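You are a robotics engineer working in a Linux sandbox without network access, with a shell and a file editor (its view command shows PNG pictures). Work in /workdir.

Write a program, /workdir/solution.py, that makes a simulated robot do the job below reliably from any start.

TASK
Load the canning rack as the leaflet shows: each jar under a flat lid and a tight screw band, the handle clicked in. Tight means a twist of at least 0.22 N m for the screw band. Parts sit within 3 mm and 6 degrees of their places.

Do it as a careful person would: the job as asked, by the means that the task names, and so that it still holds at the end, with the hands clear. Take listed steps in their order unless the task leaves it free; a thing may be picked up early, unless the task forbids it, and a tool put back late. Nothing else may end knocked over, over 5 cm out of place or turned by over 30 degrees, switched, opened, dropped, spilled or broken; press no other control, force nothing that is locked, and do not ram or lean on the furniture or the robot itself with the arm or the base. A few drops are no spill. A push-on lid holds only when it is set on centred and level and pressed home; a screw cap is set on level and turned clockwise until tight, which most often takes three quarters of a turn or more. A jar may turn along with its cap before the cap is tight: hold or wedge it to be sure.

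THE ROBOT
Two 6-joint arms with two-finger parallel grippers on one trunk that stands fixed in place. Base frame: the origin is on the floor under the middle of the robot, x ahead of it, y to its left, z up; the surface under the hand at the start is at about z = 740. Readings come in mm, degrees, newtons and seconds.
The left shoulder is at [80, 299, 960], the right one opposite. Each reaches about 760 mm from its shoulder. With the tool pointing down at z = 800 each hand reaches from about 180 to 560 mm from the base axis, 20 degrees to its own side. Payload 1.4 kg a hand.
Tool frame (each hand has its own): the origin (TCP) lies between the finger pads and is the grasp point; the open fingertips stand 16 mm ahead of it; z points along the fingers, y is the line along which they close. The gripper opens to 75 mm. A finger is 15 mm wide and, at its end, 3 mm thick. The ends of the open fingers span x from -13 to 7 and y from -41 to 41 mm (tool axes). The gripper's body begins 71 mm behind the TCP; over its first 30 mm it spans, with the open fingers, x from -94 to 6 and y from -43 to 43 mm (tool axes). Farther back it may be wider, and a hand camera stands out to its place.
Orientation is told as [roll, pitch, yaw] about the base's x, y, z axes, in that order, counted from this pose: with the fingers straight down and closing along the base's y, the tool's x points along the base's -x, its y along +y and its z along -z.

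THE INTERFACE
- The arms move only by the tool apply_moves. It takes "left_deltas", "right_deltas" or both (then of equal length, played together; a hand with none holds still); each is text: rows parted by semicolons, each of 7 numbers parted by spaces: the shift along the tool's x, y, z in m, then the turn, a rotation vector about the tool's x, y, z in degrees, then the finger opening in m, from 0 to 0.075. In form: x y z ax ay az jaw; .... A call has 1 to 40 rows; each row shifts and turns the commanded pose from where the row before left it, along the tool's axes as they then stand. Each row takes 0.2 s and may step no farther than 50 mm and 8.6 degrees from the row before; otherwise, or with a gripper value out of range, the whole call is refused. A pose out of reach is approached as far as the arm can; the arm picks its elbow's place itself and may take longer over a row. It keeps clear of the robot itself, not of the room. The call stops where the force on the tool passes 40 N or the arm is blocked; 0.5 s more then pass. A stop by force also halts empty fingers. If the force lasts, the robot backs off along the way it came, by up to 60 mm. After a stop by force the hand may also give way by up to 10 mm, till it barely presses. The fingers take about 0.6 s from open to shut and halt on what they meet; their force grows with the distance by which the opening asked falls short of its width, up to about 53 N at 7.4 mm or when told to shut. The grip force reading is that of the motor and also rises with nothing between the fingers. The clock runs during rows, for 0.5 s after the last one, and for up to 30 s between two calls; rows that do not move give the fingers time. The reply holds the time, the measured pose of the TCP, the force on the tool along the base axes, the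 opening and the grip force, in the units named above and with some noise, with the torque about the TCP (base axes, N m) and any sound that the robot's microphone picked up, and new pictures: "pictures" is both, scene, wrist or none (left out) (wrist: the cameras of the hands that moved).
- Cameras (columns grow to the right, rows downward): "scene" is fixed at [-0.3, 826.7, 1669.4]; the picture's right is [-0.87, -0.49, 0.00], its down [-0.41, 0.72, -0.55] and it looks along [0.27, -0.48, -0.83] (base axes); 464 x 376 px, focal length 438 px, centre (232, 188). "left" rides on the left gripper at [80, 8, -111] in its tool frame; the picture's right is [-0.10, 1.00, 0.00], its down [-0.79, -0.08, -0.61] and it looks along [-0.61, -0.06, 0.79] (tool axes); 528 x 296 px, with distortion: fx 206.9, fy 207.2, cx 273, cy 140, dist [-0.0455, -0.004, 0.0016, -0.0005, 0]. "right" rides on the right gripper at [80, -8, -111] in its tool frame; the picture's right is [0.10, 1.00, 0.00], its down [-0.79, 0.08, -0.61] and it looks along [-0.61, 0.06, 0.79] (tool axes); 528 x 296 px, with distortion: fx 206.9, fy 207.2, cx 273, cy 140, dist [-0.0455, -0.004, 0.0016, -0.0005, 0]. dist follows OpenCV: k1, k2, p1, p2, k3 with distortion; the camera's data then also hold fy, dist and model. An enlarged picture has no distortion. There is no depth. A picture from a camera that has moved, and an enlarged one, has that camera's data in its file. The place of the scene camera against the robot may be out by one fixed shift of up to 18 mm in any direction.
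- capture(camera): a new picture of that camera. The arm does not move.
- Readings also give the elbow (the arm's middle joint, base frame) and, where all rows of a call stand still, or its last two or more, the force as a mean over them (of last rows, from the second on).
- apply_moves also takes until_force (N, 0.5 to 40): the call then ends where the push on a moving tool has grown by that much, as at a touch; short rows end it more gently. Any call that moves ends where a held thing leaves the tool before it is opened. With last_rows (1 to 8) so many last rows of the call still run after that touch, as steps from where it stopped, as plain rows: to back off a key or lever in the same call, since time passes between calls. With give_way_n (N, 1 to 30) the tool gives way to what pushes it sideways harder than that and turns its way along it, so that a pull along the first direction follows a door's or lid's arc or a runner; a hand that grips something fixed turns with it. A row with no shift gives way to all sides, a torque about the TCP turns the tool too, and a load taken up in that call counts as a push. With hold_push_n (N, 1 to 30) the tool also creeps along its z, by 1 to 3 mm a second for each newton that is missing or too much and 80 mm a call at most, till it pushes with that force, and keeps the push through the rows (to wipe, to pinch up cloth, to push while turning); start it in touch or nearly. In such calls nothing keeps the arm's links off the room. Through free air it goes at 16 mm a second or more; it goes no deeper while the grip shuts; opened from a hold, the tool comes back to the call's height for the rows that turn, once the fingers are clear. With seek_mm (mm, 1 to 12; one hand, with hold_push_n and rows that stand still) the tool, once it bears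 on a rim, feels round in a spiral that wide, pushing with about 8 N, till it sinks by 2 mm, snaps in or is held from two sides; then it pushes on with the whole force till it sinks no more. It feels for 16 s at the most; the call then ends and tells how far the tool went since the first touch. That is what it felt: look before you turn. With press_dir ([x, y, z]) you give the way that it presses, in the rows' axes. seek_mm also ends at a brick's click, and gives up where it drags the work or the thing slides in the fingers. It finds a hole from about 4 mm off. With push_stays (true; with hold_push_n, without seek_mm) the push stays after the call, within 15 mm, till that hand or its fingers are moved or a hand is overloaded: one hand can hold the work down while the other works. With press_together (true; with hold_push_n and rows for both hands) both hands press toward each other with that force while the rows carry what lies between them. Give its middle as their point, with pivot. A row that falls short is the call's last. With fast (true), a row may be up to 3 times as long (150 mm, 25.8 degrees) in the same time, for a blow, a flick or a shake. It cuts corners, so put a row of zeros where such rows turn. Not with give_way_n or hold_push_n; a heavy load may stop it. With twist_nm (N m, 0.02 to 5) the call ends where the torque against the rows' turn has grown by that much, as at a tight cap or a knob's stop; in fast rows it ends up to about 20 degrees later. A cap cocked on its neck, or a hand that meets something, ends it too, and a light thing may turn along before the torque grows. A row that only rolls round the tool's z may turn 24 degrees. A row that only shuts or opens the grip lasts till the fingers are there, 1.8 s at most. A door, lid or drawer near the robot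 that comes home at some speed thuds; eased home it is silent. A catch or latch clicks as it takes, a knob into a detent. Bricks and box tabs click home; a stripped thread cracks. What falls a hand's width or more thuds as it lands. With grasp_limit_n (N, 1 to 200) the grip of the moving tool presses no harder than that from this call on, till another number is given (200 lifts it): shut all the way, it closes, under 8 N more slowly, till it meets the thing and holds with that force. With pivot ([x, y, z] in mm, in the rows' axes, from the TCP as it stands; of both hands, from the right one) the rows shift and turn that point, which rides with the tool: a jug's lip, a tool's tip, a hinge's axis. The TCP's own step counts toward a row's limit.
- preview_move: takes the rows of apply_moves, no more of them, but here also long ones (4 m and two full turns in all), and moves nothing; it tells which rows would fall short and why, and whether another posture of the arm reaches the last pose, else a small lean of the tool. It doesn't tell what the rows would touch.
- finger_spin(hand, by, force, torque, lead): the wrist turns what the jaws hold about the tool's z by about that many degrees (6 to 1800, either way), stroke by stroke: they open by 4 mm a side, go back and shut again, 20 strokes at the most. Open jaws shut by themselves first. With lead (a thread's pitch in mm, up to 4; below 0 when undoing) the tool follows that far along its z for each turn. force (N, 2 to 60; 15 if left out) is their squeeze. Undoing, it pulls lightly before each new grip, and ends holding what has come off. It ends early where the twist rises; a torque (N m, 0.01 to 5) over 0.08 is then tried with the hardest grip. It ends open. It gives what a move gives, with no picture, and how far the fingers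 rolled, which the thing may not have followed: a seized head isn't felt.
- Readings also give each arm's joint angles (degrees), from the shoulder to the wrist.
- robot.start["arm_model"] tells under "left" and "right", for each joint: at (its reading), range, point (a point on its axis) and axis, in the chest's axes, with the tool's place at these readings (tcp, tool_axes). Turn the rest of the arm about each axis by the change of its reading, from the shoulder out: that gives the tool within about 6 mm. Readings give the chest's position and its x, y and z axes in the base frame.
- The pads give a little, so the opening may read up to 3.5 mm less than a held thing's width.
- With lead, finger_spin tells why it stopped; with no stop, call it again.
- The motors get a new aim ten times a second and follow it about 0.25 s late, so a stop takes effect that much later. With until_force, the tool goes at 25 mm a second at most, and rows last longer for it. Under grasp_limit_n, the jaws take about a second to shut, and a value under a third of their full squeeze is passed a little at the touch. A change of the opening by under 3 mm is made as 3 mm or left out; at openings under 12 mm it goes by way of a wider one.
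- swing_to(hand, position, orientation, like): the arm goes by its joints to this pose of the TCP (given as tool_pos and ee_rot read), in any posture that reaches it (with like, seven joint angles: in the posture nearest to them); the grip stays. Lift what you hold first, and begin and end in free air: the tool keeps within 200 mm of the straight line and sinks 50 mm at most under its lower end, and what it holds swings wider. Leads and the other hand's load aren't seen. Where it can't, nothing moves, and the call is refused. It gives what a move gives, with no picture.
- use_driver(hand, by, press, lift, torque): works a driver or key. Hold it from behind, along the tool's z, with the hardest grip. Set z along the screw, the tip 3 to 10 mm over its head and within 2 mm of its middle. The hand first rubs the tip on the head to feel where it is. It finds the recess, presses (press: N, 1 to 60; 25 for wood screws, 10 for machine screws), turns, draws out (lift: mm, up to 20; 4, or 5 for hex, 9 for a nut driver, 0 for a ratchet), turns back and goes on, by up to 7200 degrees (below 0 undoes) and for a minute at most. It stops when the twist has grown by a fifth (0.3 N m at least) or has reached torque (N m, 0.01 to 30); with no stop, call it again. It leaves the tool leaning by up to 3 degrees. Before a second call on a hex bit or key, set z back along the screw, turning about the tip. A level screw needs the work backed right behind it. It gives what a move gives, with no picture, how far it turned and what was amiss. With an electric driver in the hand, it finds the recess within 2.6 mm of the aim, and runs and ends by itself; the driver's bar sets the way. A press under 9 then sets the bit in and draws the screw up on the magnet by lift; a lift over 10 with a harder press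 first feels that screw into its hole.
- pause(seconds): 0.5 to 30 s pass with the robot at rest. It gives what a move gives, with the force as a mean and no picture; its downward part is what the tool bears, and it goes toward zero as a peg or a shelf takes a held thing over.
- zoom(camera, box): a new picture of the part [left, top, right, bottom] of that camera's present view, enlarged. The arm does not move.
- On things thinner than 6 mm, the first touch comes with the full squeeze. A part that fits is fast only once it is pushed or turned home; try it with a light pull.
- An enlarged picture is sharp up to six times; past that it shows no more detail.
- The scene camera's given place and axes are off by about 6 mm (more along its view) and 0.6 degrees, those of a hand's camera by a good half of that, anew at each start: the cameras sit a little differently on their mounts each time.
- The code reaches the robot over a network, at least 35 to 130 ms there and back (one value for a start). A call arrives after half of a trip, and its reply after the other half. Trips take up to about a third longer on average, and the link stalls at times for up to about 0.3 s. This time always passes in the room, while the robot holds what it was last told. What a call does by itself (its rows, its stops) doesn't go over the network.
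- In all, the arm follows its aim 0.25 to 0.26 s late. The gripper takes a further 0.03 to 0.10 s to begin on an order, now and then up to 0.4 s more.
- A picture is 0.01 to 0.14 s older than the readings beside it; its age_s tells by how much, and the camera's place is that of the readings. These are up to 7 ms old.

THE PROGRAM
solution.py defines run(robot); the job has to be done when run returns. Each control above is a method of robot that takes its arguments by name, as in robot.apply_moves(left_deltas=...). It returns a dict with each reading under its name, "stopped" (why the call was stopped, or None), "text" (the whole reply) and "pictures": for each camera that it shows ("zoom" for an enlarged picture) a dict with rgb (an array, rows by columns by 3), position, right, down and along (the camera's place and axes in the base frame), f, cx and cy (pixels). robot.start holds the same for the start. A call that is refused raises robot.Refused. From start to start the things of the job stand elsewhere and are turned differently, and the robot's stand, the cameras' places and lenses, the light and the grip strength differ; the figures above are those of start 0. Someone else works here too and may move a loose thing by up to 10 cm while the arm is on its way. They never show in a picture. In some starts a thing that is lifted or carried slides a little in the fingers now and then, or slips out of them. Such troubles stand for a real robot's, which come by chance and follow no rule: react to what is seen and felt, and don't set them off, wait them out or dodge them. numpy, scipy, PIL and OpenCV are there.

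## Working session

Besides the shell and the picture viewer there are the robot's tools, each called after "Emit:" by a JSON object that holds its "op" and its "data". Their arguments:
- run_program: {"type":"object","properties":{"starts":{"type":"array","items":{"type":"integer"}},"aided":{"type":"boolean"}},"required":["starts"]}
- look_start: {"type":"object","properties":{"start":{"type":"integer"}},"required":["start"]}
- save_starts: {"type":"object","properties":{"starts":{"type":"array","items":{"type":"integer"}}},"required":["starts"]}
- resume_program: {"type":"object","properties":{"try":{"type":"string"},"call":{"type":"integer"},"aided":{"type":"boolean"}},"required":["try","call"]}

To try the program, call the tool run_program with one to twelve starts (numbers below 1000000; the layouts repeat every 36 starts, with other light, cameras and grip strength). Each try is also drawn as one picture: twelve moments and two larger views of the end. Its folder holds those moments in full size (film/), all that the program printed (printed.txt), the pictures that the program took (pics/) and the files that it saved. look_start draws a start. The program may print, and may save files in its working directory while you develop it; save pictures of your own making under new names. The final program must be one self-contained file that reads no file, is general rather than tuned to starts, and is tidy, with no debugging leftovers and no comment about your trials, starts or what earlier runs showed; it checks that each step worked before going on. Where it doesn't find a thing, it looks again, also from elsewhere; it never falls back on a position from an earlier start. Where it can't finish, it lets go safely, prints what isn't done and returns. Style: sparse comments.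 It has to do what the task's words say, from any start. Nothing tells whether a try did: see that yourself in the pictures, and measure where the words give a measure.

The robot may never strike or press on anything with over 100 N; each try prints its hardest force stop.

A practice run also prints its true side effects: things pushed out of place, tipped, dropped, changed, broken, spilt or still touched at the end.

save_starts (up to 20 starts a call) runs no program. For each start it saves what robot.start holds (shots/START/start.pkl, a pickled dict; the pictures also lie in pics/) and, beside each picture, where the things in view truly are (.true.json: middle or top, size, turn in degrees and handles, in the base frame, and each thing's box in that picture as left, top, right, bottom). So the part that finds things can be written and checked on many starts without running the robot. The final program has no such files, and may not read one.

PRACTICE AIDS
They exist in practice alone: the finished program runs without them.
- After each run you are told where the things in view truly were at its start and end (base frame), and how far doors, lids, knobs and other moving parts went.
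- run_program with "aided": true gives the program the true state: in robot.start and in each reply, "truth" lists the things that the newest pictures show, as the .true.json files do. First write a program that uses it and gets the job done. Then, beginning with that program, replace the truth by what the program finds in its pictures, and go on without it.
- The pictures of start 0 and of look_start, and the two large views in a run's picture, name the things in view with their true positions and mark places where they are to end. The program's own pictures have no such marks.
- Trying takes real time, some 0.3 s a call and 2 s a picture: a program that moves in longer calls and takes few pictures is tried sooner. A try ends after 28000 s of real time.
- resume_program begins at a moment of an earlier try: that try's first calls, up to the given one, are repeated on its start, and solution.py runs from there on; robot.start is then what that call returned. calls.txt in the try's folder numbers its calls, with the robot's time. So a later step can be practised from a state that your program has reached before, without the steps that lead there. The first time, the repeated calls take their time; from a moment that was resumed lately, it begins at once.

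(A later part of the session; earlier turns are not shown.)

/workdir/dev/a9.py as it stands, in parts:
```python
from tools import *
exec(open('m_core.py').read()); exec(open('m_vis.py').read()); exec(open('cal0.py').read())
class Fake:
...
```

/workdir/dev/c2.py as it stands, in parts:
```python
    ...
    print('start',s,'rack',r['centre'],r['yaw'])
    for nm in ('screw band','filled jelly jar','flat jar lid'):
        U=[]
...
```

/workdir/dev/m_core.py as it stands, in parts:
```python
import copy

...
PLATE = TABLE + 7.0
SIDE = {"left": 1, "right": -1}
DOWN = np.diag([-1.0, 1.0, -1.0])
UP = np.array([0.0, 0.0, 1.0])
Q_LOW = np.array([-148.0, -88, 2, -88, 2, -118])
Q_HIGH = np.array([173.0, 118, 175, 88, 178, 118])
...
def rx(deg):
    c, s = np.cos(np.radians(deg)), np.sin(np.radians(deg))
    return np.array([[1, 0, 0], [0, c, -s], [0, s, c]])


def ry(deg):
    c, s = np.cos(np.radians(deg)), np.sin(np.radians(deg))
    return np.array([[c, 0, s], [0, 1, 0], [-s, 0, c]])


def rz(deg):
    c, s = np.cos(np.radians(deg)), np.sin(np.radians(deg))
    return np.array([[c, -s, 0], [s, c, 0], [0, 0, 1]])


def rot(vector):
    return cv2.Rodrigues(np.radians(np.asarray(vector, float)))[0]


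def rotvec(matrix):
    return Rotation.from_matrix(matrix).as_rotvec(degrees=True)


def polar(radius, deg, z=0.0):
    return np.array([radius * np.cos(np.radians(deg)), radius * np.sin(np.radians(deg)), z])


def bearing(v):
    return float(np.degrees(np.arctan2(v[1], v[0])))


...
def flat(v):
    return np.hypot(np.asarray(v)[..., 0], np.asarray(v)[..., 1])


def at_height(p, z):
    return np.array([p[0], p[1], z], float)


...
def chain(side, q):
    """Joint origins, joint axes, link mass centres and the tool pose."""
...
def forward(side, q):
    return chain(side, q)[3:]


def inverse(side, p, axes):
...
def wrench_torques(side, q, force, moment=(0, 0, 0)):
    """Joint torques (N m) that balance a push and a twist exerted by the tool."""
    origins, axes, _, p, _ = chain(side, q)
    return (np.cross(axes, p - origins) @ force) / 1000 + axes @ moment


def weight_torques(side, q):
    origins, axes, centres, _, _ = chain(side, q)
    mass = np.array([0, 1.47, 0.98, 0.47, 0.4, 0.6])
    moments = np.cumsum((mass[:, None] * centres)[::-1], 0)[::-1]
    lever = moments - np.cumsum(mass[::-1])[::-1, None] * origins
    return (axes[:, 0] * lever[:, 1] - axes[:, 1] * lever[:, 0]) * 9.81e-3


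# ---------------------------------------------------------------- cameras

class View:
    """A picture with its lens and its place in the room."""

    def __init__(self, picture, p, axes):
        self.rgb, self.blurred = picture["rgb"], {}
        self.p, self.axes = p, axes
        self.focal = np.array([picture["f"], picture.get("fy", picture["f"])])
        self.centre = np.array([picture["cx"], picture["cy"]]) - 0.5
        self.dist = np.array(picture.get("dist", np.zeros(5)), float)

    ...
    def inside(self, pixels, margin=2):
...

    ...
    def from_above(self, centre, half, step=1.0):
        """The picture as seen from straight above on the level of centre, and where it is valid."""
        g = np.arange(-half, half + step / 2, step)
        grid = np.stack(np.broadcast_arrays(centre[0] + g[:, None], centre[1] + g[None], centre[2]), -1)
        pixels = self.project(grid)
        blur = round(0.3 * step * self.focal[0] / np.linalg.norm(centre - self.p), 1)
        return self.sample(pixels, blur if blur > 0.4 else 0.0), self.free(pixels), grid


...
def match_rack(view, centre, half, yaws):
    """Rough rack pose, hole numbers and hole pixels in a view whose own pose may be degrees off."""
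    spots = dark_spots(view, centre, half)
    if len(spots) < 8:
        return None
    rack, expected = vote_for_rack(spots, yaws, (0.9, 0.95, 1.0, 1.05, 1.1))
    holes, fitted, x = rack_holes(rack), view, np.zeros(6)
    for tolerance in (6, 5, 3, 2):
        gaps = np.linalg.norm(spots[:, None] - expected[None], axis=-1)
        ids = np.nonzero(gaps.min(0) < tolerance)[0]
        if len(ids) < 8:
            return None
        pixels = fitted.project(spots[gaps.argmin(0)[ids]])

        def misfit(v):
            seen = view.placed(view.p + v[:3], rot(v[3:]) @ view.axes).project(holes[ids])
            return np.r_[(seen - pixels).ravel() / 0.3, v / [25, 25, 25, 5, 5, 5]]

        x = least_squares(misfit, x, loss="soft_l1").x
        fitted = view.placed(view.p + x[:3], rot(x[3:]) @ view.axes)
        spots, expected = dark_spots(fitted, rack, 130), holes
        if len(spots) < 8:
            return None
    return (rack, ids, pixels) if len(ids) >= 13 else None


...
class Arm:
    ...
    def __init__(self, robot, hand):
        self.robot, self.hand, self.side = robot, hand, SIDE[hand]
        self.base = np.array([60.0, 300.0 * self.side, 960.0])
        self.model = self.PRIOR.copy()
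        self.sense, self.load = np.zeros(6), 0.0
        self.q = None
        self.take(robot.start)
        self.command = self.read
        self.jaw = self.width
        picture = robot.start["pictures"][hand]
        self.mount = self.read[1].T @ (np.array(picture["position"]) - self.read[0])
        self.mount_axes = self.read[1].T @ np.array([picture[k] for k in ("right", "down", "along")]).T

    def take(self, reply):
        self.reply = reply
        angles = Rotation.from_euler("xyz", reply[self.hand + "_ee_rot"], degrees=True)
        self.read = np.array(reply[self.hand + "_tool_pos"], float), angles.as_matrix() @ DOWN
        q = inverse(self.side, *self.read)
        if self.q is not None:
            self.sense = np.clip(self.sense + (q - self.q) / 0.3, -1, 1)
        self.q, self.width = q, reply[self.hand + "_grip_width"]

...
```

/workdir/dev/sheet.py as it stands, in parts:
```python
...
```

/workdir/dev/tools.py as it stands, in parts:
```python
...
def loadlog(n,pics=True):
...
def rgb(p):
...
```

View /workdir/dev/sheet.png

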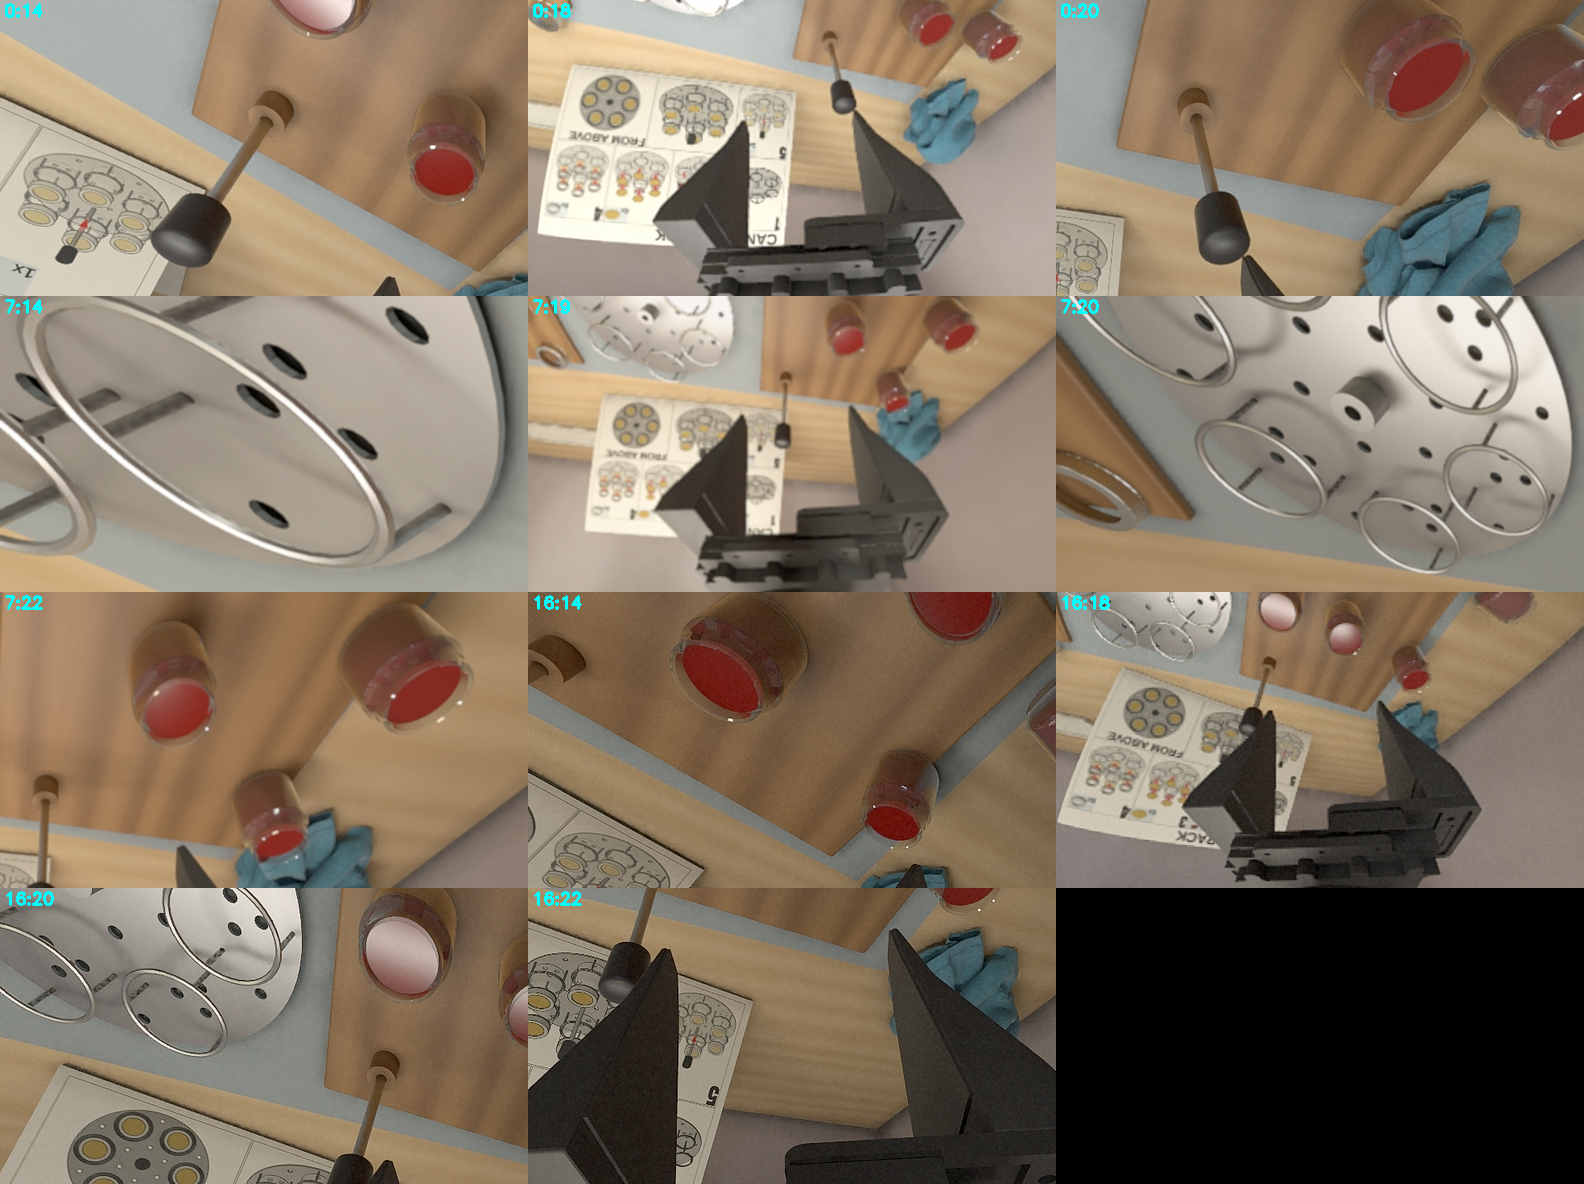

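```bash
cd /workdir/dev; mkdir -p old; cp m_core.py m_vis.py m_cal.py old/; python3 - <<'E'
s=open('m_core.py').read()
head=s[:s.index('# ---------------------------------------------------------------- cameras')]
head=head.replace('''def at_height(p, z):''','''def lean_of(axis):
    return float(np.degrees(np.arccos(np.clip(axis[2], -1, 1))))


def levelling(axis):
    """The least turn that sets an axis upright."""
    return rot(np.cross(axis, UP) * lean_of(axis) / (flat(axis) + 1e-9))


def circle(radius, z=0.0, step=30.0):
    a = np.radians(np.arange(0, 360, step))
    return np.c_[radius * np.cos(a), radius * np.sin(a), np.full(len(a), z)]


def at_height(p, z):''')
open('m_geo.py','w').write(head)
E
cat > m_vis.py <<'E'
# ---------------------------------------------------------------- cameras

def tones(rgb):
    """Brightness, redness and yellowness, in which edges count alike in shade and in glare."""
    r, g, b = np.moveaxis(np.log(np.asarray(rgb, np.float32) + 12), -1, 0)
    return np.stack([(r + g + b) / 3, 1.4 * (r - g), 1.4 * (g - b)], -1)


class View:
    """A picture with its lens and its place in the room."""

    def __init__(self, picture, p, axes):
        self.rgb, self.blurred = picture["rgb"], {}
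        self.p, self.axes = p, axes
        self.focal = np.array([picture["f"], picture.get("fy", picture["f"])])
        self.dist = np.array(picture.get("dist", np.zeros(5)), float)
        self.centre = np.array([picture["cx"], picture["cy"]]) - (0.95 if self.dist.any() else 0.5)
        self.open = np.zeros(self.rgb.shape[:2], np.uint8)
        self.open[2:-2, 2:-2] = 1

    def placed(self, p, axes):
        other = copy.copy(self)
        other.p, other.axes = p, axes
        return other

    def project(self, points):
        c = (np.asarray(points, float) - self.p) @ self.axes
        depth = np.maximum(c[..., 2], 1e-3)
        x, y = np.clip(c[..., 0] / depth, -1.9, 1.9), np.clip(c[..., 1] / depth, -1.1, 1.1)
        k1, k2, p1, p2, k3 = self.dist
        r2 = x * x + y * y
        gain = 1 + r2 * (k1 + r2 * (k2 + r2 * k3))
        return np.stack([x * gain + 2 * p1 * x * y + p2 * (r2 + 2 * x * x),
                         y * gain + p1 * (r2 + 2 * y * y) + 2 * p2 * x * y], -1) * self.focal + self.centre

    def scale(self, point):
        return self.focal[0] / np.linalg.norm(point - self.p)

    def without(self, *solids):
        """The same view, blind where these convex clouds of points stand."""
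        other = copy.copy(self)
        other.open = self.open.copy()
        for points in solids:
            cv2.fillConvexPoly(other.open, cv2.convexHull(np.rint(self.project(points)).astype(np.int32)), 0)
        return other

    def free(self, pixels):
        h, w = self.open.shape
        at = np.rint(pixels).astype(int)
        return self.open[at[..., 1].clip(0, h - 1), at[..., 0].clip(0, w - 1)] > 0

    def sample(self, pixels, blur=0.0):
        if blur not in self.blurred:
            image = self.rgb.astype(np.float32)
            self.blurred[blur] = cv2.GaussianBlur(image, (0, 0), blur) if blur else image
        uv = np.asarray(pixels, np.float32)
        return cv2.remap(self.blurred[blur], uv[..., 0], uv[..., 1], cv2.INTER_LINEAR, borderMode=cv2.BORDER_REPLICATE)

    def from_above(self, centre, half, step=1.0):
        """The picture as seen from straight above on the level of centre, and where it is valid."""
        g = np.arange(-half, half + step / 2, step)
        grid = np.stack(np.broadcast_arrays(centre[0] + g[:, None], centre[1] + g[None], centre[2]), -1)
        pixels = self.project(grid)
        blur = round(0.3 * step * self.scale(centre), 1)
        return self.sample(pixels, blur if blur > 0.4 else 0.0), self.free(pixels), grid


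def peaks(score, size, least):
    i, j = np.nonzero((score == ndimage.maximum_filter(score, size)) & (score > least))
    order = np.argsort(-score[i, j])
    return i[order], j[order]


# ---------------------------------------------------------------- outlines

def normals_of(view, points, tangents):
    pixels = view.project(points)
    along = view.project(points + 0.01 * tangents) - pixels
    return pixels, along[..., ::-1] * [1, -1] / (np.linalg.norm(along, axis=-1, keepdims=True) + 1e-12)


def find_edges(view, pixels, normals, reach, weights):
    """Offsets along the normals to the best edges nearby, and how clear they are."""
    offsets = np.arange(-reach - 1, reach + 1.1, 0.5)
    grid = pixels[:, None] + offsets[None, :, None] * normals[:, None]
    along = normals[:, ::-1] * [-1, 1]
    colour = sum(view.sample(grid + s * along[:, None], 0.7) for s in (-2, -1, 0, 1, 2)) / 5
    t = tones(colour) * weights
    steps = np.linalg.norm(t[:, 4:] - t[:, :-4], axis=-1) * view.free(grid[:, 2:-2])
    offsets, rows = offsets[2:-2], np.arange(len(pixels))
    k = np.clip((steps * np.exp(-0.5 * (offsets / reach) ** 2)).argmax(1), 2, len(offsets) - 3)
    # the edge lies where the colour itself is half way, not its logarithm
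    window = colour[rows[:, None], k[:, None] + np.arange(-2, 7)]
    change = window[:, -1] - window[:, 0]
    share = ((window - window[:, :1]) * change[:, None]).sum(-1) / ((change ** 2).sum(-1)[:, None] + 1e-6)
    shift = np.clip(0.5 * (4.5 - share.clip(0, 1).sum(1)), -1, 1)
    return offsets[k] + shift, np.clip(steps[rows, k] / 0.2 - 0.25, 0, 1)


def fit_edges(view, edges, centre, axes, spread, weights):
    """Place and axes of a thing whose edges lie within 3 mm of the guess, and the share of them that is seen."""
    prior, scale, x = np.array(spread, float), view.scale(centre), np.zeros(5)

    def turned(v):
        return axes @ rot([v[3], v[4], 0])

    for reach in (3.0 * scale, 2.0 * scale, 1.2 * scale, 3, 2.5):
        def outline(v):
            return centre + v[:3] + edges[0] @ turned(v).T

        pixels, normals = normals_of(view, outline(x), edges[1] @ turned(x).T)
        slopes = np.array([((view.project(outline(x + 0.1 * e)) - pixels) * normals).sum(1) / 0.1 for e in np.eye(5)]).T
        found, clear = find_edges(view, pixels, normals, max(reach, 2.5), weights)
        step, noise = np.zeros(5), 0.6 + 0.3 * scale
        for width in np.geomspace(max(reach, 2), max(reach / 4, 0.6), 6):
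            weight = clear / (1 + ((found - slopes @ step) / width) ** 2) ** 2 / noise ** 2
            step = np.linalg.solve(slopes.T * weight @ slopes + np.diag(prior ** -2),
                                   slopes.T @ (weight * found) - x / prior ** 2)
        x = x + step
    hits = (np.abs(found - slopes @ step) < 0.7 + 0.1 * scale) & (clear > 0.2)
    return centre + x[:3], turned(x), hits.sum() / max(view.free(pixels).sum(), 0.7 * len(hits))


def along_line(corners, count):
    t = (np.arange(count)[:, None] + 0.5) / count
    points = np.concatenate([a + t * (b - a) for a, b in zip(corners, corners[1:])])
    return points, np.repeat(np.diff(corners, axis=0), count, 0)


def silhouette(view, profile, centre, axes):
    """Evenly spread points and tangents round a convex turned shape, in its own axes."""
    cloud = np.concatenate([circle(r, z, 10) for r, z in profile])
    pixels = view.project(centre + cloud @ axes.T).astype(np.float32)
    hull = cv2.convexHull(pixels, returnPoints=False).ravel()
    hull = np.r_[hull, hull[0]]
    run = np.r_[0, np.cumsum(np.linalg.norm(np.diff(pixels[hull], axis=0), axis=1))]
    points = np.array([np.interp(np.arange(72) / 72 * run[-1], run, c) for c in cloud[hull].T]).T
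    return points, np.roll(points, -1, 0) - np.roll(points, 1, 0)


def contrast(view, edges, centres, axes, weights, most):
    """For each of many places: how much more of a tone lies outside the outline than inside."""
    pixels, normals = normals_of(view, centres[:, None] + edges[0] @ axes.T, edges[1] @ axes.T)
    gap = 1 + 0.6 * view.scale(centres.mean(0))
    step = (tones(view.sample(pixels + gap * normals, 1.0)) - tones(view.sample(pixels - gap * normals, 1.0))) @ weights
    seen = view.free(pixels)
    return (step.clip(-most / 2, most) * seen).sum(1) / np.maximum(seen.sum(1), 0.8 * seen.shape[1]) / most


def lattice(step, *halves):
    return np.array(list(itertools.product(*(np.arange(-h, h + 0.01, step) for h in halves))))


# ---------------------------------------------------------------- jars, lids, bands and the handle

# Circles about the middle of a thing's top: radius, height, and how far a point may face the camera to show
OUTLINE = {
    "jar": [(19.4, -7.0, -1, 0.3), (19.6, 0.0, 0.6, 1)],
    "lid": [(24.5, 0.0, -1, 0.2), (24.5, -2.4, 0.2, 1)],
    "band": [(20.0, 0.0, -1, 1), (27.0, -0.3, -1, 0.1)],
}
RINGS = {"jar": (-6.0, [19.4]), "lid": (-1.0, [24.5]), "band": (0.0, [20.0, 27.0])}
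TONE_WEIGHTS = {"jar": (0.5, 1.0, 0.3), "lid": (0.6, 1.0, 1.0), "band": (1.0, 1.0, 1.0)}
KNOB = [(9.0, 0.0), (12.0, -1.5), (13.0, -5.0), (13.0, -30.0), (11.5, -32.0)]
JELLY = [(19.4, 30.0), (24.0, 19.0), (24.0, -27.0), (21.0, -31.0)]


def ring_kernel(radius):
    i, j = np.mgrid[-31:32, -31:32].astype(np.float32)
    weight = np.exp(-0.5 * ((np.hypot(i, j) - radius) / 0.8) ** 2)
    angle = 2 * np.arctan2(j, i)
    return np.array([weight * np.cos(angle), weight * np.sin(angle), weight]) / weight.sum()


def ring_map(view, kind, centre, half):
    """For each place round centre: how well the edges there run in this kind's circles."""
    height, radii = RINGS[kind]
    top, valid, grid = view.from_above(centre + height * UP, half + 30)
    t = cv2.GaussianBlur(tones(top) * np.float32(TONE_WEIGHTS[kind]), (0, 0), 0.8)
    gi, gj = (cv2.Sobel(t, -1, *d) / 8 for d in ((0, 1), (1, 0)))
    power = (gi * gi + gj * gj).sum(-1) + 0.025 ** 2
    valid = ndimage.binary_erosion(valid, iterations=2).astype(np.float32)
    fields = [valid * (gi * gi - gj * gj).sum(-1) / power, valid * 2 * (gi * gj).sum(-1) / power, valid]
    kernel = sum(ring_kernel(r) for r in radii) / len(radii)
    a, b, seen = (cv2.filter2D(f, -1, k.astype(np.float32))[30:-30, 30:-30] for f, k in zip(fields, kernel))
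    return (a + b) / np.maximum(seen, 0.7), grid[30:-30, 30:-30] - height * UP


def fit_round(view, kind, centre, depth, lean, axes=np.eye(3)):
    ring = circle(1.0, 0, 3)
    facing = ring @ polar(1, bearing((view.p - centre) @ axes))
    parts = [(ring[(facing >= low) & (facing <= high)], r, z) for r, z, low, high in OUTLINE[kind]]
    edges = np.concatenate([u * r + z * UP for u, r, z in parts]), np.concatenate([np.cross(UP, u) for u, _, _ in parts])
    return fit_edges(view, edges, centre, axes, [20, 20, depth, lean, lean], TONE_WEIGHTS[kind])


def ring_tones(view, centre, axes, *radii):
    pixels = view.project(centre + np.concatenate([circle(r, 0, 12) for r in radii]) @ axes.T)
    seen = view.free(pixels)
    return np.median(tones(view.sample(pixels[None], 0.7))[0][seen if seen.any() else ~seen], 0)


def measure(view, kind, guess, within=12, depth=6.0, lean=6.0):
    """The best fit of a jar's, lid's or band's top near the guess: middle, axes and the share of edges seen."""
    score, grid = ring_map(view, kind, guess, within)
    lean = 0.01 if kind == "jar" else lean
    fits = [fit_round(view, kind, start, depth, lean) for start in grid[peaks(score, 5, 0.6 * score.max() - 0.01)][:3]]
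    return max(fits, key=lambda fit: fit[2], default=(guess, np.eye(3), 0.0))


# ---------------------------------------------------------------- the rack

RING_RADIUS = 85.0
HOLES = np.array([polar(r, 30 + 60 * k) for r in (40, 106) for k in range(6)]
                 + [polar(RING_RADIUS, 60 * k) + polar(12, 60 * k + 120 * j) for k in range(6) for j in range(3)])


def rack_holes(rack):
    return HOLES @ rz(rack[2]).T + at_height(rack, PLATE)


def dark_spots(view, centre, half):
    top, valid, grid = view.from_above(at_height(centre, PLATE), half)
    smooth = cv2.GaussianBlur(np.log(top.mean(-1) + 25), (0, 0), 2.8)
    xx, yy, xy = (cv2.Sobel(smooth, -1, i, j) / 4 for i, j in ((2, 0), (0, 2), (1, 1)))
    e = ((xx + yy) / 2 - np.hypot((xx - yy) / 2, xy)) * 2.8 ** 2
    i, j = peaks(e, 7, 0.1)
    keep = ndimage.binary_erosion(valid, iterations=5)[i, j]
    i, j = i[keep], j[keep]
    di = (e[i - 1, j] - e[i + 1, j]) / (2 * (e[i - 1, j] - 2 * e[i, j] + e[i + 1, j]) - 1e-9)
    dj = (e[i, j - 1] - e[i, j + 1]) / (2 * (e[i, j - 1] - 2 * e[i, j] + e[i, j + 1]) - 1e-9)
    return grid[i, j] + np.c_[di, dj, 0 * di]


def vote_for_rack(spots, yaws, scales):
    best = (0.0, None, None)
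    for yaw in yaws:
        for scale in scales:
            pattern = scale * HOLES @ rz(yaw).T
            votes = (spots[:, None, :2] - pattern[None, :, :2]).reshape(-1, 2)
            low = votes.min(0)
            cells = np.rint((votes - low) / 2).astype(int)
            tally = np.zeros(cells.max(0) + 1, np.float32)
            np.add.at(tally, tuple(cells.T), 1)
            tally = cv2.GaussianBlur(tally, (7, 7), 1.3, borderType=cv2.BORDER_CONSTANT)
            peak = np.unravel_index(tally.argmax(), tally.shape)
            if tally[peak] > best[0]:
                centre = low + 2 * np.array(peak)
                best = (tally[peak], np.r_[centre, yaw], pattern + at_height(centre, PLATE))
    return best[1:]


def match_rack(view, centre, half, yaws):
    """Rough rack pose, hole numbers and hole pixels in a view whose own pose may be degrees off."""
    spots = dark_spots(view, centre, half)
    if len(spots) < 8:
        return None
    rack, expected = vote_for_rack(spots, yaws, (0.9, 0.95, 1.0, 1.05, 1.1))
    holes, fitted, x = rack_holes(rack), view, np.zeros(6)
    for tolerance in (6, 5, 3, 2):
        gaps = np.linalg.norm(spots[:, None] - expected[None], axis=-1)
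        ids = np.nonzero(gaps.min(0) < tolerance)[0]
        if len(ids) < 8:
            return None
        pixels = fitted.project(spots[gaps.argmin(0)[ids]])

        def misfit(v):
            seen = view.placed(view.p + v[:3], rot(v[3:]) @ view.axes).project(holes[ids])
            return np.r_[(seen - pixels).ravel() / 0.3, v / [25, 25, 25, 5, 5, 5]]

        x = least_squares(misfit, x, loss="soft_l1").x
        fitted = view.placed(view.p + x[:3], rot(x[3:]) @ view.axes)
        spots, expected = dark_spots(fitted, rack, 130), holes
        if len(spots) < 8:
            return None
    return (rack, ids, pixels) if len(ids) >= 13 else None


def track_rack(view, rack, within, turn):
    """The rack's pose near the given one, the plate's height, and how many holes tell so."""
    spots = dark_spots(view, rack, 125 + within)
    best = (0.0, None, None)
    for yaw in np.arange(-turn, turn + 0.1, 1.5):
        offsets = spots[:, None] - rack_holes(rack + [0, 0, yaw])[None]
        near = np.argwhere(flat(offsets) < within)
        shifts = offsets[tuple(near.T)]
        agree = np.exp(-(flat(shifts[:, None] - shifts[None]) / 2.5) ** 2)
        if len(near) and agree.sum(1).max() > best[0]:
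            k = agree.sum(1).argmax()
            best = agree[k].sum(), near[agree[k] > 0.25], np.r_[shifts[k, :2], yaw, 0]
    if best[0] < 2:
        return rack, PLATE, 0
    pixels, scale = view.project(spots[best[1][:, 0]]), view.scale(at_height(rack, PLATE))

    def misfit(x):
        seen = view.project(rack_holes(rack + x[:3])[best[1][:, 1]] + x[3] * UP)
        return np.r_[(seen - pixels).ravel() / scale / 0.4, x[2] / turn, x[3] / 3]

    fit = least_squares(misfit, best[2], loss="cauchy")
    return rack + fit.x[:3], PLATE + fit.x[3], int((flat(fit.fun[:-2].reshape(-1, 2)) < 3).sum())


E
cat > m_arm.py <<'E'
# ---------------------------------------------------------------- the arms

class Failed(Exception):
    """A step did not work."""


FINGER_EDGE = np.array([[-26.7, 37.5, -11], [-6.4, 37.5, 15], [5, 37.5, 15.5], [6, 40, 15], [6, 42.7, 0], [6, 44.8, -12]])
# Outer points of a finger, y counted from its pad; and of the gripper's body and wrist
FINGER = np.array([[6, 3, 15.5], [-6, 3, 15.5], [6, 5, 0], [-18, 4, 0], [6, 9, -16], [-33, 6, -18],
                   [6, 16, -36], [-50, 10, -38], [6, 22, -58], [-25, 22, -58], [-70, 14, -60]])
BODY = np.array([[x, y, -71] for x in (6, -27, -60, -94) for y in (-45, -15, 15, 45)]
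                + [[x, y, -130] for x in (-9, -79) for y in (-35, 35)])


class Arm:
    """One arm: a model of where it truly is, and moves that allow for its soft, sticky joints."""

    FRICTION = np.array([0.3, 1.05, 1.0, 0.7, 0.5, 0.5])
    STIFFNESS = np.radians([80.0, 80, 80, 10, 10, 10])
    # joint offsets, flex, play, shift of the tool, turn of the camera, shift and lean of the whole
    PRIOR = np.r_[np.zeros(6), 0, -0.08, -0.05, -0.8, -0.7, 0, -0.13, -0.06, -0.02, -0.03, -0.07, -0.07, np.zeros(11)]
    SPREAD = np.r_[1, 1.5, 1.5, 3, 3, 3, 0.01, 0.06, 0.06, 0.2, 0.2, 0.01, np.full(6, 0.03),
                   1, 1, 1, 0.35, 0.35, 0.35, 20, 20, 20, 0.5, 0.7]

    def __init__(self, robot, hand):
        self.robot, self.hand, self.side = robot, hand, SIDE[hand]
        self.base = np.array([60.0, 300.0 * self.side, 960.0])
        self.model = self.PRIOR.copy()
        self.sense, self.load, self.held = np.zeros(6), 0.0, np.zeros((0, 3))
        self.q = None
        self.take(robot.start)
        self.command, self.jaw = self.read, min(self.width, 75.0)
        picture = robot.start["pictures"][hand]
        self.mount = self.read[1].T @ (np.array(picture["position"]) - self.read[0])
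        self.mount_axes = self.read[1].T @ np.array([picture[k] for k in ("right", "down", "along")]).T
        self.lens = View(picture, self.mount, self.mount_axes)

    def take(self, reply):
        self.reply = reply
        angles = Rotation.from_euler("xyz", reply[self.hand + "_ee_rot"], degrees=True)
        self.read = np.array(reply[self.hand + "_tool_pos"], float), angles.as_matrix() @ DOWN
        q = inverse(self.side, *self.read)
        if self.q is not None:
            self.sense = np.clip(self.sense + (q - self.q) / 0.3, -1, 1)
        self.q, self.width = q, reply[self.hand + "_grip_width"]

    def torques(self, q):
        return weight_torques(self.side, q) + wrench_torques(self.side, q, self.load * UP)

    def state(self):
        return self.q, self.torques(self.q), self.sense

    def pose(self, state=None, model=None):
        q, torques, sense = state or self.state()
        m = self.model if model is None else model
        p, axes = forward(self.side, q + m[:6] + m[6:12] * torques + m[12:18] * sense)
        lean = rx(m[27]) @ ry(m[28])
        return self.base + m[24:27] + lean @ (p + axes @ m[18:21] - self.base), lean @ axes

    def point(self, offset):
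        p, axes = self.pose()
        return p + axes @ offset

    def camera(self, state=None, model=None):
        m = self.model if model is None else model
        p, axes = self.pose(state, m)
        # the mount is known against the fingertips, so the camera's own turn goes about them
        turn, tips = rot(m[21:24]), np.array([0, 0, 12.0])
        return p + axes @ (tips + turn @ (self.mount - tips)), axes @ turn @ self.mount_axes

    def bare_joints(self, p, axes):
        m = self.model
        lean = (rx(m[27]) @ ry(m[28])).T
        return inverse(self.side, self.base + lean @ (p - axes @ m[18:21] - self.base - m[24:27]), lean @ axes) - m[:6]

    def joints(self, p, axes):
        """Readings at which the tool truly has this pose."""
        q = self.bare_joints(p, axes)
        return q - self.model[6:12] * self.torques(q) - self.model[12:18] * self.sense

    def reaches(self, p, axes, margin=3.0):
        q = self.bare_joints(p, axes)
        return bool((q > Q_LOW + margin).all() and (q < Q_HIGH - margin).all() and q[2] > 24 + margin + abs(self.model[2]))

    def heading(self, p):
        return bearing(p - self.base)

    def distance(self, p):
        return float(flat(p[:2] - self.base[:2]))

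    def drawn_in(self, p, axes, limit=1000.0):
        """The position, moved toward the arm's base till it is in reach."""
        radii = np.arange(min(self.distance(p), limit), 150, -5.0)
        places = (at_height(self.base, p[2]) + polar(r, self.heading(p)) for r in radii)
        return next((place for place in places if self.reaches(place, axes)), p)

    def shape(self, opening):
        """Points on the fingers, and on the body and camera, in the tool's axes."""
        finger = FINGER + [0, opening / 2, 0]
        camera = self.mount + np.array(list(itertools.product((-21, 0, 21), (-21, 21), (-25, 0)))) @ self.mount_axes.T
        return np.r_[finger, finger * [1, -1, 1]], np.r_[BODY, camera]

    def picture(self, box=None):
        if box is None:
            return self.robot.capture(camera=self.hand)["pictures"][self.hand]
        return self.robot.zoom(camera=self.hand, box=[int(v) for v in box])["pictures"]["zoom"]

    def look(self, *clouds):
        """A view without the hand's own parts; enlarged round some points if there are any."""
        box = None
        if clouds:
            pixels = self.lens.placed(*self.camera()).project(np.concatenate(clouds))
            size = np.array(self.lens.rgb.shape[1::-1])
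            low, high = np.clip(pixels.min(0), 0, size - 30), np.clip(pixels.max(0), 30, size)
            box = [*low, *np.maximum(high, low + 30)]
        return self.blinded(View(self.picture(box), *self.camera()))

    def blinded(self, view):
        p, axes = self.pose()
        pad = np.array([[6, -1, 17], [-8, -1, 17], [-72, -1, -62], [6, -1, -20]])
        finger = np.r_[pad, FINGER + [0.5, 1.5, 0.5]] + [0, self.width / 2, 0]
        parts = [finger[finger[:, 2] > -17], finger[finger[:, 2] < -15]]
        parts += [part * [1, -1, 1] for part in parts] + [np.r_[BODY, lattice(1, 0, 0, 0) + [[6, 66, -55], [6, -66, -55]]]]
        return view.without(*(p + part @ axes.T for part in parts))

    def find_fingers(self):
        """Measures where the camera sits against the open fingers."""
        view = View(self.picture([175, 85, 375, 175]), self.mount, self.mount_axes)
        points, tangents = along_line(FINGER_EDGE, 6)
        edges = np.r_[points, points * [1, -1, 1]], np.r_[tangents, tangents * [-1, 1, -1]]
        shifts = lattice(1.2, 12, 12, 12)
        shift = shifts[contrast(view, edges, shifts, np.eye(3), [1, 0, 0], 0.6).argmax()]
        shift, _, share = fit_edges(view, edges, shift, np.eye(3), [5, 5, 5, 0.01, 0.01], (1, 0, 0))
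        if share > 0.7:
            self.mount = self.mount - shift
        return share > 0.7

    def sighting(self, view, rack, ids, pixels):
        """Holes seen, weighted so that no view counts for more than the arm's model can be trusted."""
        holes = rack_holes(rack)[ids]
        nudged = [view.placed(view.p + v[:3], rot(v[3:]) @ view.axes).project(holes) - view.project(holes)
                  for v in np.diag([0.4, 0.4, 0.4, 0.08, 0.08, 0.08])]
        slopes = np.reshape(nudged, (6, -1))
        noise = 0.25 + 0.15 * view.scale(holes.mean(0))
        weights = np.linalg.inv(np.linalg.cholesky(slopes.T @ slopes + noise ** 2 * np.eye(2 * len(ids))))
        return view, self.state(), ids, pixels, weights

    def calibrate(self, sightings, rack, rack_known):
        """Fits the model, and the rack's pose unless it is known, to holes seen from several postures."""
        q = inverse(self.side, self.base + [330, 0, -100], DOWN)
        nominal = q, weight_torques(self.side, q), np.zeros(6)

        def misfit(x):
            model = self.PRIOR + x[:-3] * self.SPREAD
            holes = rack_holes(rack + x[-3:])
            out = [weights @ (view.placed(*self.camera(state, model)).project(holes[ids]) - pixels).ravel()
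                   for view, state, ids, pixels, weights in sightings]
            anchor = x[-3:] / 0.3 if rack_known else (self.pose(nominal, model)[0] - forward(self.side, q)[0]) / 6
            return np.r_[np.concatenate(out), x[:-3], anchor]

        fit = least_squares(misfit, np.r_[(self.model - self.PRIOR) / self.SPREAD, 0, 0, 0], method="lm")
        self.model = self.PRIOR + fit.x[:-3] * self.SPREAD
        return rack + fit.x[-3:], np.sqrt(np.mean(fit.fun ** 2))

    def send(self, aims, wait=3, **options):
        """Plays joint aims as rows of tool steps, then stands still for some rows."""
        p, axes = self.command
        rows = []
        for aim in aims:
            goal, goal_axes = forward(self.side, np.clip(aim, Q_LOW + 0.3, Q_HIGH - 0.3))
            turn = rotvec(axes.T @ goal_axes)
            n = int(max(np.linalg.norm(goal - p) / 49, np.linalg.norm(turn) / 8.5)) + 1
            shift = (goal - p) / n
            for _ in range(n):
                p = p + shift
                rows.append((np.r_[axes.T @ shift / 1000, turn / n], p, axes @ rot(turn / n)))
                axes = rows[-1][2]
        rows += [(np.zeros(6), p, axes)] * wait
        for k in range(0, len(rows), 40):
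            part = rows[k:k + 40]
            text = ";".join(" ".join(f"{v:.6f}" for v in (*r[0], self.jaw / 1000)) for r in part)
            self.take(self.robot.apply_moves(**{self.hand + "_deltas": text}, pictures="none", **options))
            self.command = part[-1][1:]
            if self.reply["stopped"]:
                reason = self.reply["stopped"]
                self.resync()
                raise Failed(f"the {self.hand} arm stopped: {reason}")

    def resync(self):
        """After a stop the commanded pose is unknown, so it is set outright."""
        p, axes = forward(self.side, self.q + self.sag(self.q))
        angles = Rotation.from_matrix(axes @ DOWN).as_euler("xyz", degrees=True)
        try:
            self.take(self.robot.swing_to(hand=self.hand, position=p.tolist(), orientation=angles.tolist()))
        except self.robot.Refused:
            pass
        self.command = p, axes

    def sag(self, q, force=(0, 0, 0), moment=(0, 0, 0)):
        return wrench_torques(self.side, q, self.load * UP + force, moment) / self.STIFFNESS

    def follow(self, poses, wait=3, force=(0, 0, 0), moment=(0, 0, 0)):
        aims, last, sense = [], self.q, self.sense.copy()
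        for p, axes in poses:
            q = self.joints(p, axes)
            sense = np.clip(sense + (q - last) / 0.15, -1, 1)
            aims.append(q + self.FRICTION * sense + self.sag(q, force, moment))
            last = q
        self.send(aims, wait)

    def line(self, start, end, step=30.0, turn=7.0):
        (p0, _), (p1, _) = start, end
        frames = [rz(-self.heading(p)) @ axes for p, axes in (start, end)]
        angles = [Rotation.from_matrix(f @ DOWN).as_euler("ZYX", degrees=True) for f in frames]
        swing = np.linalg.norm(angles[1] - angles[0] + [self.heading(p1) - self.heading(p0), 0, 0])
        n = int(max(np.linalg.norm(p1 - p0) / step, swing / turn)) + 1
        poses = []
        for t in np.arange(1, n + 1) / n:
            p, a = p0 + t * (p1 - p0), angles[0] + t * (angles[1] - angles[0])
            poses.append((p, rz(self.heading(p) + a[0]) @ ry(a[1]) @ rx(a[2]) @ DOWN))
        return poses

    def move(self, p, axes=None, step=30.0, wait=3, force=(0, 0, 0)):
        here = self.pose()
        self.follow(self.line(here, (p, here[1] if axes is None else axes), step), wait, force)

    def rise(self, height, step=15.0, wait=0):
        p, axes = self.pose()
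        self.move(self.drawn_in(p + height * UP, axes), step=step, wait=wait)

    def trim(self, target, offset, within=0.4, tries=4, force=(0, 0, 0)):
        """Brings a point that rides with the tool over the target, with the wrist, which sticks least."""
        for _ in range(tries):
            error = (target - self.point(offset))[:2]
            if flat(error) < within:
                break
            origins, axes = chain(self.side, self.q)[:2]
            here = self.read[0] + self.read[1] @ offset
            slope = np.radians(np.cross(axes[3:5], here - origins[3:5])[:, :2].T)
            step = np.zeros(6)
            step[3:5] = np.clip(np.linalg.solve(slope, error), -2, 2)
            sag = self.sag(self.q, force)
            lead, way = inverse(self.side, *self.command) - self.q - sag, np.sign(step)
            push = np.where(lead * way > 0.8 * self.FRICTION, lead, self.FRICTION * way)
            self.send([self.q + sag + np.where(np.abs(step) > 0.04, step + push, 0.3 * lead)], 2)

    def settle(self, target, offset, axes, within=0.5, level=1.5, step=12.0):
        """Takes a point that rides with the tool to the target, as closely as asked."""
        for _ in range(4):
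            self.move(target - axes @ offset, axes, step)
            self.trim(target, offset, within)
            if abs(self.point(offset)[2] - target[2]) < level:
                break

    def grip(self, opening, **options):
        self.jaw = opening
        self.send([], 1, **options)
        return self.width


E
cat > data.py <<'E'
from tools import *
import os, itertools
for _f in ('m_geo.py','m_vis.py','m_find.py','m_arm.py'):
    if os.path.exists('/workdir/dev/'+_f): exec(open('/workdir/dev/'+_f).read())
class Fake:
    def __init__(s,start): s.start=start
def replay(run,start=None):
    L=loadlog(run); st=start or L[0][3]
    for h in ('left','right'): st['pictures'][h].setdefault('rgb',np.zeros((296,528,3),np.uint8))
    arms={h:Arm(Fake(st),h) for h in ('left','right')}; out=[]
    for n,name,kw,r in L[1:]:
        for h in arms:
            if h+'_tool_pos' in r: arms[h].take(r)
        for c,p in r['pictures'].items():
            h=kw.get('camera')
            if h in arms: out.append(dict(n=n,hand=h,note=r['note'],pic=rgb(p),state=arms[h].state(),truth=r.get('truth'),width=arms[h].width,zoom=c=='zoom'))
    T=[]
    for e in L:
        for t in e[3].get('truth') or []:
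            if not any(u['name']==t['name'] and np.linalg.norm(np.subtract(u['centre'],t['centre']))<5 for u in T): T.append(t)
    place(arms,out)
    return arms,out,T
def place(arms,out):
    for e in out:
        a=arms[e['hand']]; a.q,_,a.sense=e['state']; a.width=e['width']
        e['view']=a.blinded(View(e['pic'],*a.camera(e['state']))); e['pose']=a.pose(e['state'])
STARTS=[0,1,2,4,6,7,10,12,16,18]
def survey(s):
    M=pickle.load(open('/workdir/dev/M17.pkl','rb')); arms,out,T=replay((16,s))
    for h in arms: arms[h].model,arms[h].mount=M[s,h]
    place(arms,out); return arms,out,T,M[s]
def bright(v): return (255*(v.rgb/255)**.7).astype(np.uint8)
def dots(view,P,im=None,k=2,col=(0,255,0)):
    if im is None: im=cv2.resize(bright(view),None,fx=k,fy=k,interpolation=cv2.INTER_CUBIC)
    for p in view.project(P): cv2.circle(im,tuple(np.rint((p+.5)*k-.5).astype(int)),1,col,-1)
    return im
def crop(view,im,c,k=2,r=42,size=260):
    p=(view.project(c)+.5)*k; h=r*view.scale(c)*k
    return cv2.warpAffine(im,np.array([[size/2/h,0,size/2-p[0]*size/2/h],[0,size/2/h,size/2-p[1]*size/2/h]]),(size,size),flags=cv2.INTER_AREA)
TOP={'jar':37,'lid':2.5,'band':7}; NAME={'jar':'filled jelly jar','lid':'flat jar lid','band':'screw band'}
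E
sed -i 's/^import copy$/import copy\nimport itertools/' m_geo.py
cat > c9.py <<'E'
from data import *
import time
M={}
for s in STARTS:
    arms,out,T=replay((16,s)); rt=[t for t in T if 'rack' in t['name']][0]
    rack=np.array([*rt['centre'][:2],rt['yaw']],float)
    for h,a in arms.items():
        e=[e for e in out if e['hand']==h and e['note']=='fingers'][0]; a.picture=lambda box=None:e['pic']; m0=a.mount; ok=a.find_fingers()
        S=[]; t0=time.time()
        last=None
        for i,e in enumerate(out):
            if e['hand']==h and e['note']=='rack' and (h=='right' or out[i-1]['note'] in ('cal','first')) or (h=='left' and e['note']=='first'):
                place(arms,[e]); f=match_rack(e['view'],rack,180,rack[2]+np.array([-4,0,4]))
                if f:
                    S.append(a.sighting(e['view'],*f)); rack2,rms=a.calibrate(S,rack,h=='right')
                    if h=='left': rack=rack2
        M[s,h]=a.model,a.mount; place(arms,out)
        if h=='left': M[s]=rack
        off=rack[:2]-rt['centre'][:2]; err={}
        for e in out:
            if e['hand']==h and e['note']=='tile':
                for t in T:
                    for k in ('lid','band','jar'):
                        c0=np.array(t['centre'])+[*off,TOP[k]]
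                        if t['name']==NAME[k] and t['tilt']<3 and e['view'].free(e['view'].project(c0+circle(28))).all():
                            c,A,q=measure(e['view'],k,c0,depth=20)
                            if q>.75: err.setdefault(k,[]).append(np.r_[c-c0,rotvec(A)[:2]])
        print(s,h[0],ok,len(S),round(rms,2),'a',a.model[:6].round(1),'lean',a.model[27:].round(1),'tool',a.model[18:21].round(1),round(time.time()-t0,1))
        for k,v in err.items(): print('      ',k,len(v),np.median(v,0).round(1),np.std(v,0).round(1))
pickle.dump(M,open('M17.pkl','wb'))
E
python3 c9.py
```

```text
0 l True 5 0.6 a [ 0.  -1.   0.4  1.6  1.   1.5] lean [ 0.3 -0.5] tool [ 0.4 -0.1  0.1] 1.0
       jar 5 [ -9.5 -10.7  17.4   0.   -0. ] [3.4 2.4 0.9 0.  0. ]
       lid 3 [ 0.5 -3.1 -4.2  1.3  1.6] [1.2 1.2 1.2 0.2 0.3]
       band 3 [ 0.2 -5.2 -5.6 -0.5  0.1] [1.  1.4 1.1 0.2 0.5]
0 r True 5 1.52 a [ 1.1  0.2 -0.2 -0.1  2.3  1.5] lean [ 0.2 -0.5] tool [0.1 0.1 0.3] 0.8
       lid 1 [ 1.7  0.9 -1.6 -2.2 -0.5] [0. 0. 0. 0. 0.]
       band 1 [ 3.4  2.9 -5.2 -0.   0.4] [0. 0. 0. 0. 0.]
1 l True 5 0.6 a [-0.  -0.6 -0.2 -3.1 -1.  -0.1] lean [ 0.4 -0.1] tool [0.1 0.1 0.2] 1.0
       jar 1 [-8.2  0.2 15.4  0.   0. ] [0. 0. 0. 0. 0.]
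       lid 6 [-3.4 -5.4 -3.5  0.9  1.6] [1.7 1.5 1.6 0.8 0.7]
       band 8 [-2.4 -6.2 -3.2 -0.1  0.5] [1.2 1.2 1.  0.3 0.3]
1 r True 6 1.46 a [ 0.4 -0.6  0.2  1.5  2.2  3. ] lean [-0.  -0.8] tool [ 0.4 -0.1  0.1] 1.1
       band 5 [ 1.3  3.5 -5.8 -0.2  0.3] [1.3 2.9 1.9 0.9 0.7]
       lid 1 [-0.9  2.1 -2.3 -1.   0.6] [0. 0. 0. 0. 0.]
2 l True 2 0.82 a [-0.  -0.3 -1.3  2.1 -1.1  0.2] lean [ 0.1 -0.1] tool [0.1 0.  0.1] 0.8
       jar 9 [-10.5  -1.9  16.1   0.   -0. ] [3.4 5.8 2.8 0.  0. ]
       lid 14 [ -5.  -10.6   0.5   0.2   1.1] [2.6 2.4 1.4 1.2 1.1]
       band 4 [ -3.4 -10.8  -0.8  -1.2   0.2] [3.1 1.7 0.8 0.2 0.3]
2 r True 5 1.1 a [-0.1  0.  -0.6  0.8  1.7  2.7] lean [-0.1 -0.6] tool [ 0.9 -0.1  0.1] 0.9
       lid 4 [-3.4  3.8 -1.1 -1.1  0.7] [1.2 1.8 1.2 0.2 0.9]
       band 3 [-0.8  6.7 -6.6  0.2  0.6] [0.3 2.1 0.8 0.3 0.8]
4 l True 5 0.65 a [ 0.  -0.7  0.1 -2.3 -0.3 -1.6] lean [ 0.6 -0.5] tool [ 0.1 -0.5  0.1] 1.1
       jar 3 [-11.1   0.2  20.    0.   -0. ] [2.  6.1 1.5 0.  0. ]
       lid 12 [-3.3 -4.6 -3.1  1.8  1. ] [1.1 1.9 0.7 0.8 0.7]
       band 7 [-2.3 -3.7 -3.1 -0.5  0.4] [0.9 0.9 0.6 0.2 0.3]
4 r True 6 1.39 a [-0.1 -0.2 -1.3  2.8  0.2  0.2] lean [-0.2 -0.9] tool [ 0.2 -0.2  0.9] 1.0
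       band 3 [ 0.2  2.  -4.  -0.1  0.4] [0.7 0.8 0.6 0.3 0.2]
       lid 1 [-1.   1.9 -3.3 -1.5  1. ] [0. 0. 0. 0. 0.]
6 l True 5 0.73 a [ 0.  -0.4 -0.6  0.5  1.4  1.5] lean [0.4 0.1] tool [ 0.4 -0.4  0.2] 1.1
       jar 2 [-12.7  -5.2  19.1   0.   -0. ] [2.9 3.8 1.4 0.  0. ]
       lid 14 [-0.3 -6.7 -2.2  1.1  1.2] [1.4 1.4 0.7 0.5 0.3]
       band 7 [ 0.3 -5.1 -2.1 -0.2 -0.1] [1.1 1.  0.6 0.3 0.2]
6 r True 6 1.43 a [-0.1  0.5 -0.6 -3.2  0.5  3.9] lean [-0.  -1.3] tool [0.2 0.6 0.7] 1.0
       band 2 [ 2.8  1.9 -4.5 -0.4 -0.3] [0.3 1.  0.  0.5 0. ]
7 l True 4 0.96 a [-0.  -1.1 -0.3 -0.3 -1.8 -3.4] lean [ 0.5 -0.3] tool [ 1.  -0.4 -0.2] 1.3
       jar 8 [-3.3 -3.5 14.4  0.  -0. ] [2.  3.5 2.5 0.  0. ]
       lid 13 [-4.7 -2.2 -2.6  0.5  1.7] [1.  2.1 1.1 1.4 1.1]
       band 11 [-1.2 -4.2 -4.6 -0.8 -0.3] [1.5 2.6 1.  0.3 0.4]
7 r True 5 1.38 a [-0.4 -0.5  0.8  2.5 -1.4  4.2] lean [-0.3 -1.3] tool [-0.2 -0.1 -0. ] 1.0
       lid 3 [ 0.4  1.9 -2.3 -1.4  1.4] [0.4 2.2 1.1 0.2 0.9]
       band 5 [ 1.5  1.2 -3.8 -0.   0.2] [0.6 1.5 0.5 0.2 0.3]
10 l True 5 0.67 a [ 0.  -1.2  0.5  1.5 -1.1 -3.6] lean [ 0.5 -0.6] tool [ 0.2 -0.4 -0.1] 1.1
       jar 2 [-6.5 -4.6 17.4  0.  -0. ] [2.6 2.4 0.2 0.  0. ]
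       lid 9 [-3.1 -3.7 -3.5  0.2  0.2] [1.7 1.9 3.6 1.3 1.4]
       band 5 [-1.6 -4.6 -4.2 -0.7 -0.2] [1.8 1.6 1.1 0.7 0.3]
10 r True 6 1.23 a [-0.2  1.5 -1.4 -1.9 -0.  -3.7] lean [ 0.3 -1. ] tool [0.4 0.2 0.5] 1.0
12 l True 5 0.75 a [ 0.1 -0.  -0.1  0.2  2.9  1.2] lean [ 0.4 -0.3] tool [ 0.3 -0.4  0.1] 1.3
       jar 5 [-13.9  -0.8  20.4   0.   -0. ] [2.7 4.2 1.4 0.  0. ]
       lid 11 [ 2.2 -7.7 -4.   1.4  1.7] [0.9 1.7 1.4 0.7 0.7]
       band 10 [ 2.5 -4.8 -3.4 -0.3  0.3] [0.6 1.5 1.1 0.2 0.3]
12 r True 6 1.22 a [ 0.1 -0.6 -0.8  0.6 -0.5  1.6] lean [-0.1 -0.6] tool [-0.3  0.4  0.6] 1.1
       lid 2 [ 2.1  2.  -2.3 -1.4  0.9] [0.2 1.6 0.7 0.2 0.8]
       band 6 [ 3.8  3.3 -4.9 -0.2  0.4] [0.6 1.7 0.4 0.5 0.4]
16 l True 5 0.87 a [-0.   0.8 -0.8  2.1 -0.3  3. ] lean [ 0.7 -0. ] tool [ 0.8 -0.8  0.2] 1.3
       jar 3 [-12.5   1.8  19.8   0.   -0. ] [2.4 7.  1.3 0.  0. ]
       lid 16 [-4.2 -7.4 -5.1  1.2  1.5] [1.2 1.3 2.2 0.7 0.9]
       band 6 [-3.7 -6.4 -3.9 -0.5  0.4] [0.9 1.  1.  0.5 0.5]
16 r True 5 1.18 a [ 0.4  0.1 -0.9  0.8 -0.4 -1.1] lean [-0.1 -1.2] tool [ 0.4 -0.1  0.2] 0.9
       lid 2 [ 1.3  2.2 -1.8 -1.3  0.8] [0.8 1.2 0.9 0.3 0.7]
       band 4 [ 3.2  4.  -6.3  0.2  0.6] [1.  1.3 1.3 0.4 0.1]
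18 l True 4 0.98 a [-0.   0.  -0.7  2.7 -1.   1. ] lean [ 0.6 -0.1] tool [ 1.2 -0.5 -0. ] 1.0
       jar 5 [-7.5  1.9 15.4  0.  -0. ] [2.1 3.8 2.4 0.  0. ]
       lid 11 [-3.  -5.8 -2.6  1.   1.7] [0.9 1.6 1.3 0.8 0.9]
       band 6 [-1.1 -5.5 -5.8 -0.6 -0. ] [1.  1.  1.1 0.5 0.5]
18 r True 4 1.36 a [-0.8 -0.6 -0.1  2.  -3.1 -0.6] lean [-0.4 -0.8] tool [-0.4  0.6  0.2] 0.8
       lid 4 [ 0.7  2.3 -2.1 -1.7  1. ] [0.7 1.3 1.1 0.3 0.6]
       band 6 [ 1.2  2.4 -3.3 -0.4  0.8] [1.  1.9 0.8 0.4 0.3]
```

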